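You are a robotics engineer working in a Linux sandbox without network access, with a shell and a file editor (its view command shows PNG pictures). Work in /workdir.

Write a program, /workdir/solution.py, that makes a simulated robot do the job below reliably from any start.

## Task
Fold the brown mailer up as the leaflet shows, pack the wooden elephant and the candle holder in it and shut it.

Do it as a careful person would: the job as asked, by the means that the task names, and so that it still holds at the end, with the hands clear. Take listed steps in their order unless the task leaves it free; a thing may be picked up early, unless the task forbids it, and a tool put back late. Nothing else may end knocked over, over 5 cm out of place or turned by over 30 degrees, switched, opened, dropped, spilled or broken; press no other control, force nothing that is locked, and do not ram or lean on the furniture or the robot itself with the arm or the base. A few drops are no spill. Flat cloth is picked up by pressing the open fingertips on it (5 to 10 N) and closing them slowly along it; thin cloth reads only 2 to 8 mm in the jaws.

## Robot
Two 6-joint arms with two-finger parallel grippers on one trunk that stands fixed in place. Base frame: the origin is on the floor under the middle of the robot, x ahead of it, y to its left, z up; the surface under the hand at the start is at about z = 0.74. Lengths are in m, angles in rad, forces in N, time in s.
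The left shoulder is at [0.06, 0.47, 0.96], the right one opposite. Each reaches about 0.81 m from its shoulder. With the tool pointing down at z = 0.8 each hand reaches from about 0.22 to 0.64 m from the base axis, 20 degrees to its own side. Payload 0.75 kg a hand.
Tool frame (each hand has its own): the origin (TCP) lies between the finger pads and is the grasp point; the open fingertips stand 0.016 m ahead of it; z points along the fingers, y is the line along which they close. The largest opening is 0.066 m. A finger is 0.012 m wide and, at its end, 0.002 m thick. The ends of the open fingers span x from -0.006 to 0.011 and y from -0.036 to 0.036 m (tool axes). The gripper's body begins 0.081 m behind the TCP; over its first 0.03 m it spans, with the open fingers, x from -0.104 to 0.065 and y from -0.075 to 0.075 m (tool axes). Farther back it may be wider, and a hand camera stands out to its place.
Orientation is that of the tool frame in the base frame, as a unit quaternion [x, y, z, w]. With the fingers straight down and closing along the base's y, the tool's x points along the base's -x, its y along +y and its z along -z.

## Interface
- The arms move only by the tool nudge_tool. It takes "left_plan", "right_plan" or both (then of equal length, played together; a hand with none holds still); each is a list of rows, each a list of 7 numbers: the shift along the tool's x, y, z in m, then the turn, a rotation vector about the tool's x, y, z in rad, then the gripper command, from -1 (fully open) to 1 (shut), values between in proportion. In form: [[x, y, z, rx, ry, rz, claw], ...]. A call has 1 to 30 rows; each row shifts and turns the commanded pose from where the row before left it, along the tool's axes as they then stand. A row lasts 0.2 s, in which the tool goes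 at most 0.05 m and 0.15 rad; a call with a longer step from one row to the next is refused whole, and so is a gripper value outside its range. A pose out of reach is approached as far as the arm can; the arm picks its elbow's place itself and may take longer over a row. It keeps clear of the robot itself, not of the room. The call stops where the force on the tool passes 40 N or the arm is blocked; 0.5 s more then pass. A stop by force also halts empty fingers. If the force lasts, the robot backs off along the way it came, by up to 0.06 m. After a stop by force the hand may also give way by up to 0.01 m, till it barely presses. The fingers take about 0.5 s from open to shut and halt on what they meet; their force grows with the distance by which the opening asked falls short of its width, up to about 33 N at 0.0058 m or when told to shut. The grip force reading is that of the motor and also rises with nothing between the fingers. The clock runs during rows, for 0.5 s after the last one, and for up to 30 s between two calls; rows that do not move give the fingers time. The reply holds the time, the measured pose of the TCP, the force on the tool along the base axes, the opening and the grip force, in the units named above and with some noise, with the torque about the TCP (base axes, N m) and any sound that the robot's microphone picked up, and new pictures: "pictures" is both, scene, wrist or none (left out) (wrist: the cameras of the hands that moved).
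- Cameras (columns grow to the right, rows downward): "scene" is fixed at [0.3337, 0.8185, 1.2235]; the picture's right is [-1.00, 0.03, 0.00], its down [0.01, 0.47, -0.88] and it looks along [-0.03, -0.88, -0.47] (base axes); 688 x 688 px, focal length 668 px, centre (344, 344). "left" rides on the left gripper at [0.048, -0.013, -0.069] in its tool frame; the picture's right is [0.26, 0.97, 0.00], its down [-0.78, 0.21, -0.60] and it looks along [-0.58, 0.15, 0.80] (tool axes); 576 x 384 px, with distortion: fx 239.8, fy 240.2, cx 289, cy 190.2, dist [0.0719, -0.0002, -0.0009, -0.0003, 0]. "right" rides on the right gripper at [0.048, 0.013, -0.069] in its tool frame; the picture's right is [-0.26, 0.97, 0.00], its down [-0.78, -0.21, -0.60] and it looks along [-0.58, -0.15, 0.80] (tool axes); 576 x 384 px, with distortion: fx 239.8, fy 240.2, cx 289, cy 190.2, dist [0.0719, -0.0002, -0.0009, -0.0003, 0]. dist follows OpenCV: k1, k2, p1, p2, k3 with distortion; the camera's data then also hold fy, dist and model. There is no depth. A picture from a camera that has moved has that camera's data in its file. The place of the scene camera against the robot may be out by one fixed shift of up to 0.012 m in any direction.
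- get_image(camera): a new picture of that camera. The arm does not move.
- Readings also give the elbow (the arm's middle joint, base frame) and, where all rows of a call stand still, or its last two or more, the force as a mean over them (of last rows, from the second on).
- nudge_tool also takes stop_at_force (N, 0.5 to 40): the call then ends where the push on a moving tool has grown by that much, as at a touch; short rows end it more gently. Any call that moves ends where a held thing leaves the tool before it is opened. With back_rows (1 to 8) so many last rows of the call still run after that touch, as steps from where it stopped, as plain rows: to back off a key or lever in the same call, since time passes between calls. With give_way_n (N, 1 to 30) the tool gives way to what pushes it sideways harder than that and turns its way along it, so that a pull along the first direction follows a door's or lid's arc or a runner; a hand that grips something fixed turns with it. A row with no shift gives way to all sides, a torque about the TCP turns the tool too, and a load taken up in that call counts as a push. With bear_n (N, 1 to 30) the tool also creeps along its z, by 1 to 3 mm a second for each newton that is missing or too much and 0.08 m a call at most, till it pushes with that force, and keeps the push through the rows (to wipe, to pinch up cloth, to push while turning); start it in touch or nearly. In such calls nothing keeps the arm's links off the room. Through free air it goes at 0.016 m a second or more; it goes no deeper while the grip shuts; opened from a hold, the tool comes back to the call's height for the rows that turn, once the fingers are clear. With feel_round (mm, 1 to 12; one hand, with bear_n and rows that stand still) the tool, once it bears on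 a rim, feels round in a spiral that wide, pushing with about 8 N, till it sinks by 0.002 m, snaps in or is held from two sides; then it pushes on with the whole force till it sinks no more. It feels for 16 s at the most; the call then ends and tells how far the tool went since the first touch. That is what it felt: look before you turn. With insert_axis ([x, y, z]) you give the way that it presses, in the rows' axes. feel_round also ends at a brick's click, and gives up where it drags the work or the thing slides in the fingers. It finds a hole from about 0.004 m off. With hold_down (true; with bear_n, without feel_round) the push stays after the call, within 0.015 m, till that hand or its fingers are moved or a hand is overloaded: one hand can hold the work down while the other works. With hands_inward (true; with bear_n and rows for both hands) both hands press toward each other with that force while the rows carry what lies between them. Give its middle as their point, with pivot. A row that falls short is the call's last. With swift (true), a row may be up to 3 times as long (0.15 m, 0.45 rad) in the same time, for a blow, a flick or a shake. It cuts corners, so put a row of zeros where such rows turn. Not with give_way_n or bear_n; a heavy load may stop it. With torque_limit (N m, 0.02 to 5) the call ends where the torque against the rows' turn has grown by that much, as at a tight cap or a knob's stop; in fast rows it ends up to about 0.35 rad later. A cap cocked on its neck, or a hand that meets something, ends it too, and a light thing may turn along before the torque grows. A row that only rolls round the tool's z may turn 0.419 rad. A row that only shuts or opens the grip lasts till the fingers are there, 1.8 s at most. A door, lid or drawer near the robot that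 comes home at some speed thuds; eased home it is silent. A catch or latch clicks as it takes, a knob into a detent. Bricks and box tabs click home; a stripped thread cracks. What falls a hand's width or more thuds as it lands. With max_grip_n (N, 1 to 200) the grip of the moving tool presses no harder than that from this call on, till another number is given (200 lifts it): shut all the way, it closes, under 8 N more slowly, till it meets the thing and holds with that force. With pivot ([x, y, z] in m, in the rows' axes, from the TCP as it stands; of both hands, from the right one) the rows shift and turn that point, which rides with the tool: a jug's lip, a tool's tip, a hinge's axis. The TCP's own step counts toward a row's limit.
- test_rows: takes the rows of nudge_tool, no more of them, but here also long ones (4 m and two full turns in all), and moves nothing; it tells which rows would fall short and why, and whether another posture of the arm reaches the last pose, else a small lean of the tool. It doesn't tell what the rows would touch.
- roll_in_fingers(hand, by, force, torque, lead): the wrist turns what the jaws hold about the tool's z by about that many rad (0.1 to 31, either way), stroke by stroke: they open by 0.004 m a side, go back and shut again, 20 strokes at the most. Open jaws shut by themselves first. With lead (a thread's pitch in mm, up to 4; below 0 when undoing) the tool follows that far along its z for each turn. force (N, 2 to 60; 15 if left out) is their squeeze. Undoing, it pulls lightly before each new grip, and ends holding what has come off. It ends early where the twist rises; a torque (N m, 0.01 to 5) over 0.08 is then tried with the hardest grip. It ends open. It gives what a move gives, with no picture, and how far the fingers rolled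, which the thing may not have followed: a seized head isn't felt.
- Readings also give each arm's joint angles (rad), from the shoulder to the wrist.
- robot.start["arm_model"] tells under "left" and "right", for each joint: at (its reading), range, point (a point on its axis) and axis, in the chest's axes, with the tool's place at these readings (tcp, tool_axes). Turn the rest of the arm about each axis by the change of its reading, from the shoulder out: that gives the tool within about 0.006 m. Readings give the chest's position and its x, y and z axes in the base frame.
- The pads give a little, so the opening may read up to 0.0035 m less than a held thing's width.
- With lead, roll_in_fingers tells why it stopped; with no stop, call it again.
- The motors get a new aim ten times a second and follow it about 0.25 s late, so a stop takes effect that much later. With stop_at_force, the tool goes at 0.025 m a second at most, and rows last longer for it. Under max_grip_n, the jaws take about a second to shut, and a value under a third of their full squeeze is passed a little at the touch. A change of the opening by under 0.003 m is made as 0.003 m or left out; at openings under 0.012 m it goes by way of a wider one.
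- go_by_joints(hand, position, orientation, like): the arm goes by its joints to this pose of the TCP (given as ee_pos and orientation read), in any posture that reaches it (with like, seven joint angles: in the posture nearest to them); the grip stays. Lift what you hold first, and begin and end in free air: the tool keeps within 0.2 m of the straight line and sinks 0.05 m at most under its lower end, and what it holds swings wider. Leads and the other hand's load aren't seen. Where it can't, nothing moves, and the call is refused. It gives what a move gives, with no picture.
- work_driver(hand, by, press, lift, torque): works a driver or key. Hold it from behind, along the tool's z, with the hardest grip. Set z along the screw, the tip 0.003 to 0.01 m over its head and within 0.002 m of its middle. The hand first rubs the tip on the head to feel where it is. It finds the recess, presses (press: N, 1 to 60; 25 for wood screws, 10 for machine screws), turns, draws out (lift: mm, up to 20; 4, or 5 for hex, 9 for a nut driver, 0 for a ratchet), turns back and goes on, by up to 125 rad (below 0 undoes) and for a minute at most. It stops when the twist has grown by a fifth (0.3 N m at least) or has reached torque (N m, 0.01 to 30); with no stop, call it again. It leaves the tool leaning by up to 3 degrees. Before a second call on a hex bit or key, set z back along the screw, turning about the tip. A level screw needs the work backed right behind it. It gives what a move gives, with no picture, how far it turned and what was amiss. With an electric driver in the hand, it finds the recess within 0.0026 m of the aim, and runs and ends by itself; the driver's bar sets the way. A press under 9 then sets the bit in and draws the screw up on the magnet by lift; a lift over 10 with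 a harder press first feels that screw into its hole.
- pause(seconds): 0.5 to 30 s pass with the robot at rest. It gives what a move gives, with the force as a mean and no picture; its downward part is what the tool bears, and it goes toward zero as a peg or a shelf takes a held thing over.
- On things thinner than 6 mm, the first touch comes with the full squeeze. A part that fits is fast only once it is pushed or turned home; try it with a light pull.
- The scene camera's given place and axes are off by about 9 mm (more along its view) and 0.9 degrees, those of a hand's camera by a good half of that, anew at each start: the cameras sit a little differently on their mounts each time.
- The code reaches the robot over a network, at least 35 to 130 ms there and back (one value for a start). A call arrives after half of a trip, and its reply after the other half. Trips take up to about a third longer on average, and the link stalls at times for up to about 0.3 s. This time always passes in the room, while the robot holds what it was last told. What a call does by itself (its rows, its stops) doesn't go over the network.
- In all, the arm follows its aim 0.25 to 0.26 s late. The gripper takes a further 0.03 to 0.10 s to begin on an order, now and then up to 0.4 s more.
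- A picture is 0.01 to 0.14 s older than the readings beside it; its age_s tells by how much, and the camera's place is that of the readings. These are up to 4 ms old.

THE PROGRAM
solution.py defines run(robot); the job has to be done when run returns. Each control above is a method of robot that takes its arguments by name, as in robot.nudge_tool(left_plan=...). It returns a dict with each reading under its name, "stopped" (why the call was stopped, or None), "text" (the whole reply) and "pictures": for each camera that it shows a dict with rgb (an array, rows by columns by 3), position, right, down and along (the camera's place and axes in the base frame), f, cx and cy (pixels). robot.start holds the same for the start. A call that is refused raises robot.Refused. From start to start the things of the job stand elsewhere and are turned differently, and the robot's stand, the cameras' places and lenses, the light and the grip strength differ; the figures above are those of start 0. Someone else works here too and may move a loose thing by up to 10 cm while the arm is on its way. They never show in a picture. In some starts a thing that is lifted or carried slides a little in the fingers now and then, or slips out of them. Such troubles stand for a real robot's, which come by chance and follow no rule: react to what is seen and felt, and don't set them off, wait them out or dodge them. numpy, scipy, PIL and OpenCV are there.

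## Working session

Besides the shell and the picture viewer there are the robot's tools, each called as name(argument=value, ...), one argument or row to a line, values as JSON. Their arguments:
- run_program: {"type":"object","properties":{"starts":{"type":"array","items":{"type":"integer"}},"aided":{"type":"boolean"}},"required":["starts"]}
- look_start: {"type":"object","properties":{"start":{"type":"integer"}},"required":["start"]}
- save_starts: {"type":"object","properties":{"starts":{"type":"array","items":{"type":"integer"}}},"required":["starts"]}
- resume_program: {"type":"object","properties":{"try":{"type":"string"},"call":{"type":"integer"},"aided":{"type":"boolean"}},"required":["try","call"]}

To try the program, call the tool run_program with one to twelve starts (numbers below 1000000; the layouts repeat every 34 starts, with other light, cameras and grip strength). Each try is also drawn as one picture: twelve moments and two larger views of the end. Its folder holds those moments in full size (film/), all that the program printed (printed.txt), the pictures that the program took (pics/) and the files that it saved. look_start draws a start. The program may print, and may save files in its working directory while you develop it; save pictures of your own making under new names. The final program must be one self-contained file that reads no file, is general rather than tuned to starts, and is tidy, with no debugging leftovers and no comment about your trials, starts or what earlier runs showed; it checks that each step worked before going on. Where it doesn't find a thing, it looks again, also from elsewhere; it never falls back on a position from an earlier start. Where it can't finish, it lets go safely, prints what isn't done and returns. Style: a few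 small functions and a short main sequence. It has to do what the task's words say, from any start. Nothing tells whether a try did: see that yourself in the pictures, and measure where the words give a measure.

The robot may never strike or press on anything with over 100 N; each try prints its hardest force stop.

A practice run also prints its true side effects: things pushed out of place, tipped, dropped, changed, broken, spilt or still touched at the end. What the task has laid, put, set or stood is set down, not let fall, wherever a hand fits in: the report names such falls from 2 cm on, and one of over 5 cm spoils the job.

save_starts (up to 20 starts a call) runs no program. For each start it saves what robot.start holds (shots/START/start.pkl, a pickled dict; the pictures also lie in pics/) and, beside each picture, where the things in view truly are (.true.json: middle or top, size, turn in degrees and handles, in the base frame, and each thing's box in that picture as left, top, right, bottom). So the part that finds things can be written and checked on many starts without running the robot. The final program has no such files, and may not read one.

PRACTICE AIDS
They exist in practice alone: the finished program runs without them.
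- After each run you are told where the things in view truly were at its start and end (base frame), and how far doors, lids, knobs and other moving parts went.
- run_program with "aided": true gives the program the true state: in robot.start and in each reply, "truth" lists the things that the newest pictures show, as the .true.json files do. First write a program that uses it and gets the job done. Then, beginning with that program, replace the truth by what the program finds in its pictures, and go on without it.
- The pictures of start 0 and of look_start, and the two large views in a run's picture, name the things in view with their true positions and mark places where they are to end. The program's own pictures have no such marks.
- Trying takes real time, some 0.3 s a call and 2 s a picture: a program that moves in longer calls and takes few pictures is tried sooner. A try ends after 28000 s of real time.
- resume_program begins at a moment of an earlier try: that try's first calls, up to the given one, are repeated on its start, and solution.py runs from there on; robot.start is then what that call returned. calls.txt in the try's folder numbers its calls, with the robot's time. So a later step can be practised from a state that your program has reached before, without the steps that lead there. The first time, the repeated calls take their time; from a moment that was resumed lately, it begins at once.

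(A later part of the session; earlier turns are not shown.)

View /workdir/pics/a.png

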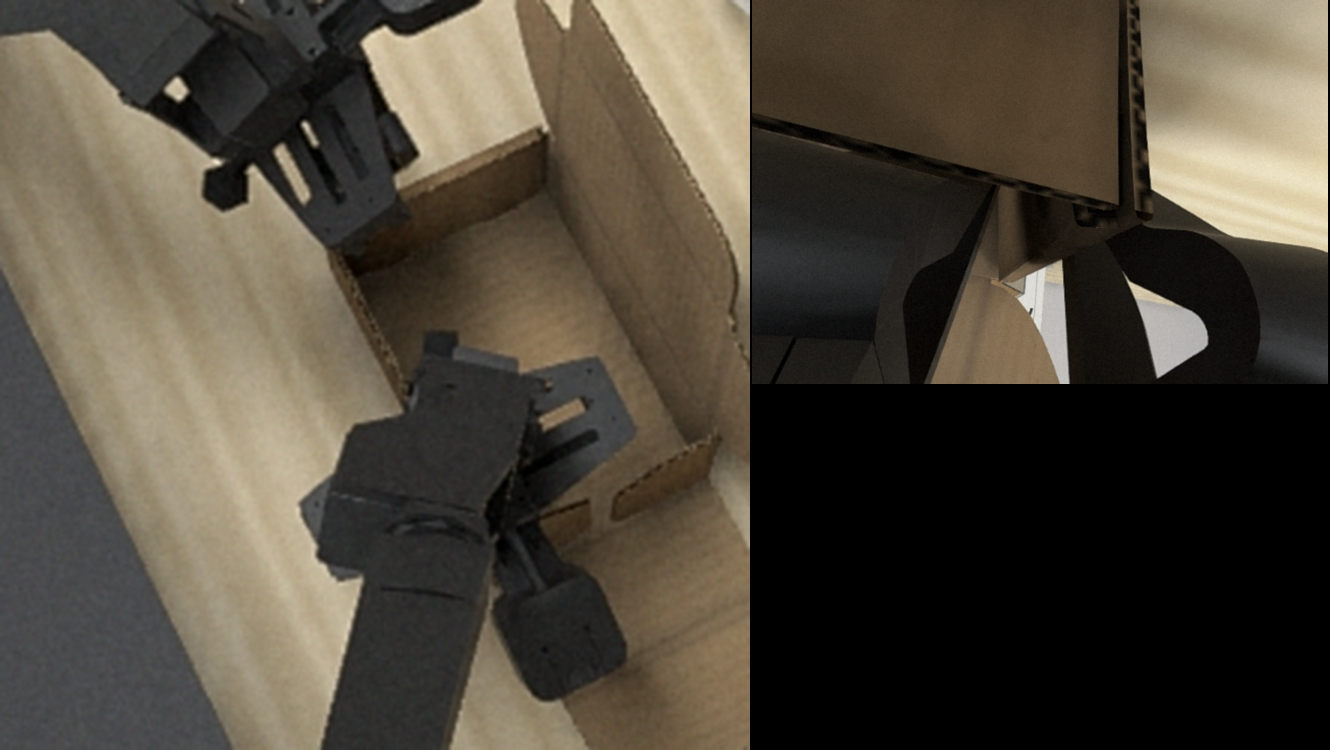

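```bash
cd /workdir; ls; ls dev; wc -l dev/*.py; cat dev/base.py
```

```text
dev
pics
runs
shots
solution.py
start0
tab.py
base.py
cal.pkl
calib.py
check.py
core.py
dry.py
e1.py
e2.py
e3.py
e4.py
e5.py
errfit.py
geo.py
kp.py
last.sh
lib0.py
mk.sh
model.py
mont.py
o.sh
opt.py
steps.py
templ.py
vis0.py
  193 dev/base.py
   73 dev/calib.py
   65 dev/check.py
   90 dev/core.py
   27 dev/dry.py
   12 dev/e1.py
   18 dev/e2.py
    7 dev/e3.py
    2 dev/e4.py
   16 dev/e5.py
   31 dev/errfit.py
   30 dev/geo.py
   14 dev/kp.py
   34 dev/lib0.py
   21 dev/model.py
   11 dev/mont.py
   47 dev/opt.py
  325 dev/steps.py
   35 dev/templ.py
   83 dev/vis0.py
 1134 total
import numpy as np, cv2, pickle, time, re
from scipy.spatial.transform import Rotation as Rot
from scipy.ndimage import map_coordinates
from scipy.optimize import least_squares
np.set_printoptions(precision=4, suppress=True, linewidth=200)
HANDS=('left','right'); SIDE={'left':1,'right':-1}; OTHER={'left':'right','right':'left'}
TABLE=0.74
UP=np.array([0,0,1.])
rad=np.radians
def unit(v):
    v=np.asarray(v,float); return v/np.linalg.norm(v)
def frame(z,y):
    z=unit(z); y=np.asarray(y,float); y=unit(y-z*(y@z)); return np.column_stack([np.cross(y,z),y,z])
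def rx(a): c,s=np.cos(a),np.sin(a); return np.array([[1,0,0],[0,c,-s],[0,s,c]])
def ry(a): c,s=np.cos(a),np.sin(a); return np.array([[c,0,s],[0,1,0],[-s,0,c]])
def rz(a): c,s=np.cos(a),np.sin(a); return np.array([[c,-s,0],[s,c,0],[0,0,1]])
def rotv(v): return Rot.from_rotvec(v).as_matrix()
def logr(R): return Rot.from_matrix(R).as_rotvec()
def lean(az,tilt,roll=0):
    """tool pointing down, its tip swung by tilt toward azimuth az; roll 0: big camera on the upper side"""
    return rz(rad(az))@ry(np.pi-rad(tilt))@rz(rad(roll))
UPPER,BEND,FORE,HANDL=0.30585,0.1960,0.3,0.2
LIM=np.array([[-3.054,3.054],[-1.815,1.221],[0.035,3.106],[-3.054,3.054],[-1.832,2.199],[-3.054,3.054]])
GAIN=np.array([100,265,265,40,70,25.])
def shoulder(h): return np.array([0.06,0.47*SIDE[h],0.96])
def fk(h,q,full=False):
    s=-SIDE[h]; A=rz(s*q[0]); e=shoulder(h)+A@ry(q[1]+BEND)@UP*UPPER
    B=A@ry(q[1]+q[2]); w=e+B@UP*FORE
    C=B@rz(s*q[3]); D=C@ry(q[4]); R=D@rz(s*q[5]); p=w+R@UP*HANDL
    if full: return p,R,[shoulder(h),shoulder(h),e,e,w,w],[s*UP,A[:,1],A[:,1],s*B[:,2],C[:,1],s*R[:,2]]
    return p,R
def ik(h,p,R,near=None):
    s=-SIDE[h]; w=p-R[:,2]*HANDL-shoulder(h); d=np.linalg.norm(w)
    c=(d*d-UPPER**2-FORE**2)/(2*UPPER*FORE)
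    if abs(c)>1: return None
    k=np.arccos(c); head=np.arctan2(w[1],w[0])
    q2=np.arctan2(np.hypot(w[0],w[1]),w[2])-np.arctan2(FORE*np.sin(k),UPPER+FORE*np.cos(k))-BEND; q3=k+BEND
    M=(rz(head)@ry(q2+q3)).T@R
    q5=np.arccos(np.clip(M[2,2],-1,1)); a=np.arctan2(M[1,2],M[0,2]); b=np.arctan2(M[2,1],-M[2,0])
    wrap=lambda x:(x+np.pi)%(2*np.pi)-np.pi
    Q=[np.array([s*head,q2,q3,s*a,q5,s*b]),np.array([s*head,q2,q3,wrap(s*a+np.pi),-q5,wrap(s*b+np.pi)])]
    if near is None: return Q[0]
    return min(Q,key=lambda q:np.abs(q-near).sum())
def margin(q): return -1 if q is None else min((q-LIM[:,0]).min(),(LIM[:,1]-q).min())
def jac(h,q):
    p,R,pts,ax=fk(h,q,True);return np.array([np.r_[np.cross(a,p-c),a] for a,c in zip(ax,pts)]).T
def reach(h,p,R,q,stiff=0.):
    """joints near q for a pose; the lean gives a little where the wrist is stretched straight"""
    e=ik(h,p,R,q)
    if e is None: return None
    if abs(e[4])>.3 and abs(e[3]-q[3])<.6: return e
    q0=q; q=np.r_[e[:3],q[3],q[4],q[5]]; W=np.array([50,50,50,1,1,1.])
    for _ in range(25):
        P,Q=fk(h,q); J=jac(h,q)*W[:,None]; r=np.r_[p-P,logr(R@Q.T)]*W; A=J.T@J+np.eye(6)*1e-3; b=J.T@r
        k=max(0,.3-abs(q[4]))**2; A[3,3]+=k; b[3]+=k*(q0[3]-q[3]); d=np.linalg.solve(A,b); q=q+d*min(1,.4/np.abs(d).max())
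        if np.abs(d).max()<1e-5: break
    return q
def posture(h,p,R,bend=True):
    e=ik(h,p,R,np.zeros(6))
    if e is None: return None
    a=ik(h,p,R); b=np.r_[a[:3],(a[3]+2*np.pi)%(2*np.pi)-np.pi,-a[4],(a[5]+2*np.pi)%(2*np.pi)-np.pi]
    if bend is not True: return a if bend>0 else b
    e=min((a,b),key=lambda q:abs(q[3])+.7*abs(q[5]))
    if abs(e[4])<.3: return reach(h,p,R,np.r_[e[:3],0,e[4]*np.cos(e[3]),(e[3]+e[5]+np.pi)%(2*np.pi)-np.pi])
    return e
def deadband(q):
    """command minus position of each joint while it runs down / up"""
    _,R,_,ax=fk('right',q,True); hang=np.cross(UP,R[:,2]); fore=3.7*np.sin(q[1]+q[2]); upper=5.2*np.sin(q[1]+BEND)+fore
    sag=np.array([0,3.7*upper,1.8*fore,5.5*hang@ax[3],5*hang@ax[4],0]); rub=np.array([2.8,3*abs(upper),2.4*abs(fore),3.2,3.5,3.2])
    return (-sag-rub)/1000,(rub-sag)/1000
def truth(r): return {t['name'].replace('brown mailer ',''):t for t in r.get('truth',[])}
SHORT={'front wall':'F','back wall':'B','left front ear':'lfe','right front ear':'rfe','left back ear':'lbe','right back ear':'rbe','left outer wall':'lo','left wall top':'lt','left inner wall':'li','right outer wall':'ro','right wall top':'rt','right inner wall':'ri','lid':'lid','left lid wing':'lw','right lid wing':'rw','tuck flap':'tk'}
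def tline(r):
    T=truth(r); m=T.get('brown mailer')
    return (f"{m['centre']} {m['yaw']+90:.0f} tilt {m['tilt']} " if m else '')+' '.join(f"{v}={T[k]['now']:.0f}" for k,v in SHORT.items() if k in T and abs(T[k]['now'])>0.4)+' ?'+','.join(v for k,v in SHORT.items() if k not in T)
OUT=open('out.txt','w') if 'NOOUT' not in globals() else None
def say(*a): print(*a,file=OUT,flush=True)
class Rig:
    def __init__(s,robot):
        s.robot=robot; s.r=robot.start; s.log=[]; s.bias={h:(np.zeros(3),np.eye(3)) for h in HANDS}; s.n=0; s.qd={}
        s.off={h:np.zeros(6) for h in HANDS}; s.mount={h:np.zeros(6) for h in HANDS}
        s.qc={h:s.q(h) for h in HANDS}; s.qd=dict(s.qc); s.cmd={h:s.read(h) for h in HANDS}; s.goal=dict(s.cmd); s.claw={h:-1. for h in HANDS}; s.push={h:np.zeros(3) for h in HANDS}
    def read(s,h): return np.array(s.r[h+'_ee_pos']), Rot.from_quat(s.r[h+'_orientation']).as_matrix()
    def q(s,h): return reach(h,*s.read(h),np.delete(s.r[h+'_joint angles'],2))
    def pose(s,h): return fk(h,s.q(h)+s.off[h])
    def go(s,step=0.03,turn=0.1,pictures='none',hold=1,tag='',joint=False,**kw):
        T={h:kw.pop(h) for h in HANDS if h in kw}
        T={h:(v if isinstance(v,list) else [v]) for h,v in T.items()}
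        m=max(map(len,T.values())); plans={h:[] for h in T}; s.fold=dict(getattr(s,'fold',{}),**kw.pop('fold',{}))
        qd={h:s.qd.get(h,s.q(h)+s.off[h]) for h in T}; path={h:[] for h in T}
        for k in range(m):
            W={h:list(v[min(k,len(v)-1)]) for h,v in T.items()}; n=1; q0={h:path[h][-1][0] if path[h] else qd[h] for h in T}; Q={}
            for h,w in W.items():
                w+=[None,(0,0,0)][len(w)-2:]
                if w[1] is None: Q[h]=w[0]; w[:2]=fk(h,w[0])
                elif joint:
                    Q[h]=posture(h,*w[:2],joint)
                    if Q[h] is None: raise RuntimeError(f'reach {h} {tag} {k}')
                n=max(n,int(np.ceil(np.linalg.norm(w[0]-s.goal[h][0])/step-1e-6)),int(np.ceil(np.linalg.norm(logr(s.goal[h][1].T@w[1]))/turn-1e-6)))
                if h in Q:
                    P=[fk(h,q0[h]+(Q[h]-q0[h])*t) for t in np.linspace(0,1,11)]
                    n=max(n,int(np.ceil(10*max(max(np.linalg.norm(b[0]-a[0])/.04,np.linalg.norm(logr(a[1].T@b[1]))/.13) for a,b in zip(P,P[1:])))),int(np.ceil(np.abs(Q[h]-q0[h]).max()/.16)))
            for h,w in W.items():
                p0,R0=s.goal[h]; rv=logr(R0.T@w[1]); c0=s.claw[h]; c1=c0 if w[2] is None else w[2]; f0=s.push[h]; f1=np.array(w[3],float); q=q0[h]
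                for i in range(1,n+1):
                    q=q0[h]+(Q[h]-q0[h])*i/n if h in Q else reach(h,p0+(w[0]-p0)*i/n,R0@rotv(rv*i/n),q)
                    if q is None or margin(q-s.off[h])<0.02: raise RuntimeError(f'reach {h} {tag} {k} {i} {q}')
                    path[h].append((q,c0+(c1-c0)*i/n,f0+(f1-f0)*i/n))
                s.goal[h]=(np.array(w[0],float),w[1]); s.claw[h]=c1; s.push[h]=f1
        aims={h:[] for h in T}
        for h in T:
            for q,c,f in path[h]:
                dq=q-qd[h]; lo,hi=deadband(q); o=s.qc[h]-qd[h]+s.off[h]
                o=o+np.clip(np.where(dq>0,hi,lo)-o,-8*abs(dq),8*abs(dq))
                qd[h]=q; s.qc[h]=q-s.off[h]+o; aims[h].append((*fk(h,s.qc[h]+jac(h,q)[:3].T@f/GAIN),c))
            aims[h]+=[aims[h][-1]]*hold
        s.path=path; s.qd.update(qd)
        while len(aims[h]):
            plans={k+'_plan':s.rows(k,v[:30]) for k,v in aims.items()}
            s.r=s.robot.nudge_tool(**plans,pictures=pictures if len(aims[h])<=30 else 'none',**kw); s.n+=1; done=30
            why=s.r['stopped'] or ''
            if 'left the tool' in why:
                done=int(re.search(r'row (\d+)',why).group(1))-1; say('  slipped in row',done+1)
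                for k in HANDS:
                    aims.setdefault(k,[(*fk(k,s.aim(k)),s.claw[k])]*len(aims[h])); s.rebase(k)
            elif why or 'out of reach' in s.r['text']:
                s.report(tag,T)
                for h in HANDS: s.sync(h)
                if 'stop_at_force' in kw and 'out of reach' not in s.r['text']: return s.r
                raise RuntimeError('stopped')
            aims={k:v[done:] for k,v in aims.items()}
        s.report(tag,T)
        return s.r
    def rows(s,h,aims):
        out=[]
        for p,R,c in aims:
            pc,Rc=s.cmd[h]; dp,dR=s.bias[h]; d=Rc.T@(p-dp-pc); r=logr(Rc.T@dR.T@R); f=min(1,.0495/(np.linalg.norm(d)+1e-9),.149/(np.linalg.norm(r)+1e-9)); d*=f; r*=f
            out.append([*map(float,d),*map(float,r),float(np.clip(c,-1,1))]); s.cmd[h]=(pc+Rc@d,Rc@rotv(r))
        return out
    def jump(s,h,q,depth=0):
        q0=s.qd[h]; lo,hi=deadband(q); o=s.qc[h]-q0+s.off[h]; o=np.clip(o+8*(q-q0),lo,hi); qc=q-s.off[h]+o; p,R=fk(h,qc)
        try: s.r=s.robot.go_by_joints(hand=h,position=p.tolist(),orientation=Rot.from_matrix(R).as_quat().tolist(),like=np.insert(qc,2,0).tolist()); s.n+=1
        except s.robot.Refused as e:
            say('refused',h,q0,q,str(e)[:80]); s.n+=1
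            if depth>2: raise
            s.jump(h,(q0+q)/2,depth+1); return s.jump(h,q,depth+1)
        s.cmd[h]=(p,R); s.bias[h]=np.zeros(3),np.eye(3); s.qc[h]=qc; s.qd[h]=q; s.goal[h]=fk(h,q); s.push[h]=np.zeros(3)
        s.path={h:[(q0+(q-q0)*t,s.claw[h]) for t in np.linspace(0,1,15)]}; s.report('jump' if np.abs(s.q(h)-qc).max()>.08 else '',[h])
        if s.r['stopped']: raise RuntimeError('jump stopped')
    def aim(s,h): return s.qc[h]+jac(h,s.qd[h])[:3].T@s.push[h]/GAIN
    def rebase(s,h):
        q=s.q(h); q=q+np.mean(deadband(q),0); (p,R),(P,Q)=s.read(h),fk(h,q); s.cmd[h]=p,R; s.bias[h]=P-p,Q@R.T; return q
    def sync(s,h): s.qc[h]=s.rebase(h); s.qd[h]=s.q(h)+s.off[h]; s.goal[h]=s.pose(h); s.push[h]=np.zeros(3)
    def report(s,tag,hands):
        o=f"#{s.n} {tag}"
        for h in hands:
            p,R=s.goal[h]; q,Q=s.pose(h)
            o+=f" |{h[0]} e{((q-p)*1000).round().astype(int)} r{np.degrees(np.linalg.norm(logr(Q@R.T))):.0f}{' Q4!%.1f'%(s.q(h)[3]-s.qc[h][3]) if abs(s.q(h)[3]-s.qc[h][3])>.1 else ''} F{np.round(s.r[h+'_wrist_force']).astype(int)} w{s.r[h+'_grip_width']*1000:.0f}"
        extra=[l for l in s.r['text'].split('\n') if not l.startswith(('time','left_','right_','chest','left joints','right joints','stops so'))]
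        if tag or s.r['stopped'] or extra: say(o,(s.r['stopped'] or '')[:90],*[x[:150] for x in extra if not x.startswith('stop')],'||',brief(s))
        s.log.append(dict(s.r,n=s.n,tag=tag,qc=dict(s.qc),goal=dict(s.goal),cmd=dict(s.cmd),pictures={k:{a:b for a,b in v.items() if a!='rgb'} for k,v in s.r.get('pictures',{}).items()}))
    def mark(s,name):
        d={k:v for k,v in s.__dict__.items() if k not in('robot','r','log','path')}
        pickle.dump(d,open(f'state_{name}.pkl','wb')); say('MARK',name,'call',s.n)
    def restore(s,blob):
        import base64; s.__dict__.update(pickle.loads(base64.b64decode(blob)))
        for h in HANDS: s.qd.setdefault(h,reach(h,*s.goal[h],s.qc[h]))
    def save(s): pickle.dump(s.log,open('log.pkl','wb'))
    def at(s,u,v,w): return np.array([s.box[0],s.box[1],TABLE])+rz(s.box[2])@[u/1000,v/1000,w/1000]
    def tool(s,u,v,w,az,tilt,roll=0,tip=(0,0,.016),claw=None): return s.put((u,v,w),lean(az,tilt,roll),tip,claw)
    def put(s,at,R,tip=(.002,0,.016),claw=None,push=(0,0,0)):
        R=rz(s.box[2])@R; return s.at(*at)-R@tip,R,claw,rz(s.box[2])@push

def run(robot):
    g=Rig(robot)
    try:
        if STATE: g.restore(STATE)
        main(g)
    except Exception as e:
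        import traceback; say(repr(e),[f.name+str(f.lineno) for f in traceback.extract_tb(e.__traceback__)])
    g.save()
def wait(g,t,tag=None): g.r=g.robot.pause(seconds=t);g.n+=1;g.report(tag or f'wait {t}',[])
def ang(g,k):
    T=truth(g.r); n=[a for a,b in SHORT.items() if b==k][0]; return T[n]['now'] if n in T else np.nan
def err(g,h): return (rz(-g.box[2])@(g.pose(h)[0]-g.goal[h][0])*1000)
def relocate(g,shift=(.0074,.0002,-.002)):
    m=truth(g.r).get('brown mailer')
    if m: g.box=np.array([*m['centre'][:2],rad(m['yaw']+90)])+shift
def brief(s):
    t=tline(s.r).split(' ?')[0].replace(' tilt 0','').split(); seen=getattr(s,'seen',{}); k=[i for i,x in enumerate(t) if '=' in x]; k=k[0] if k else len(t)
    head=' '.join(t[:k]); now=dict(x.split('=') for x in t[k:]); T=truth(s.r); now.update({v:'0' for n,v in SHORT.items() if n in T and v not in now})
    o=([head] if head!=seen.get('head') else [])+[f'{a}={b}' for a,b in now.items() if abs(int(b)-int(seen.get(a,0)))>1]
    s.seen=dict(seen,head=head,**{a:b for a,b in now.items() if abs(int(b)-int(seen.get(a,0)))>1}); return ' '.join(o)
```

```bash
cd /workdir; cat dev/model.py dev/mk.sh dev/e4.py dev/o.sh
```

```text
def mirrored(half): return half+[(u,-v) for u,v in half[::-1]]
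PANELS={'base':(None,None,None,mirrored([(-59,93.3),(59,93.3)])),
 'F':('base',(-59,0),(-1,0),mirrored([(-111,0),(-113,7),(-120,11),(-120,90),(-59,90)])),
 'B':('base',(59,0),(1,0),mirrored([(59,90),(120,90)])),
 'lid':('B',(120,0),(1,0),mirrored([(120,82),(234.6,82)])),
 'tk':('lid',(234.6,0),(1,0),mirrored([(234.6,77),(266,77),(281.5,72.5),(288,62),(290,52)]))}
for k,s in(('l',1),('r',-1)):
    flip=lambda P,a=1:[(a*u,s*v) for u,v in P][::a*s]
    ear=[(62,90),(62,144),(101,144),(116,120),(118.5,90)]
    PANELS.update({k+'fe':('F',(0,90*s),(0,s),flip(ear,-1)),k+'be':('B',(0,90*s),(0,s),flip(ear)),
      k+'o':('base',(0,93.3*s),(0,s),flip([(-60,93.3),(-60,154.3),(60,154.3),(60,93.3)])),
      k+'t':(k+'o',(0,154.3*s),(0,s),flip([(-58,154.3),(-58,161.1),(58,161.1),(58,154.3)])),
      k+'i':(k+'t',(0,161.1*s),(0,s),flip([(-57,161.1),(-53,220.5),(53,220.5),(57,161.1)])),
      k+'w':('lid',(0,82*s),(0,s),flip([(122.5,82),(122.5,86),(128.5,100),(141,114),(156,126),(170,133),(210,133),(228,82)]))})
def placed(fold):
    """for each panel, turn and shift (mm) from the flat blank's mid-plane to its place in the box frame"""
    T={}
    for k,(parent,at,out,_) in PANELS.items():
        if parent is None: T[k]=(np.eye(3),np.array([0,0,1.5])); continue
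        R,t=T[parent]; c=np.array([*at,0.]); Q=rotv(np.array([out[1],-out[0],0])*rad(fold.get(k,0))); T[k]=(R@Q,t+R@(c-Q@c))
    return T
#!/bin/bash
# mk.sh exp.py [statefile]
cd /workdir; cat dev/base.py dev/calib.py dev/model.py dev/steps.py > solution.py
if [ -n "$2" ]; then echo "STATE='$(base64 -w0 $2)'" >> solution.py; else echo "STATE=None" >> solution.py; fi
cat $1 >> solution.py
def main(g):
    roll3(g,1); g.mark('q8')
#!/bin/bash
cd /workdir; cat $(dev/last.sh)/out.txt | sed 's/ ?[a-zA-Z,]*$//; s/ tilt 0//'
```

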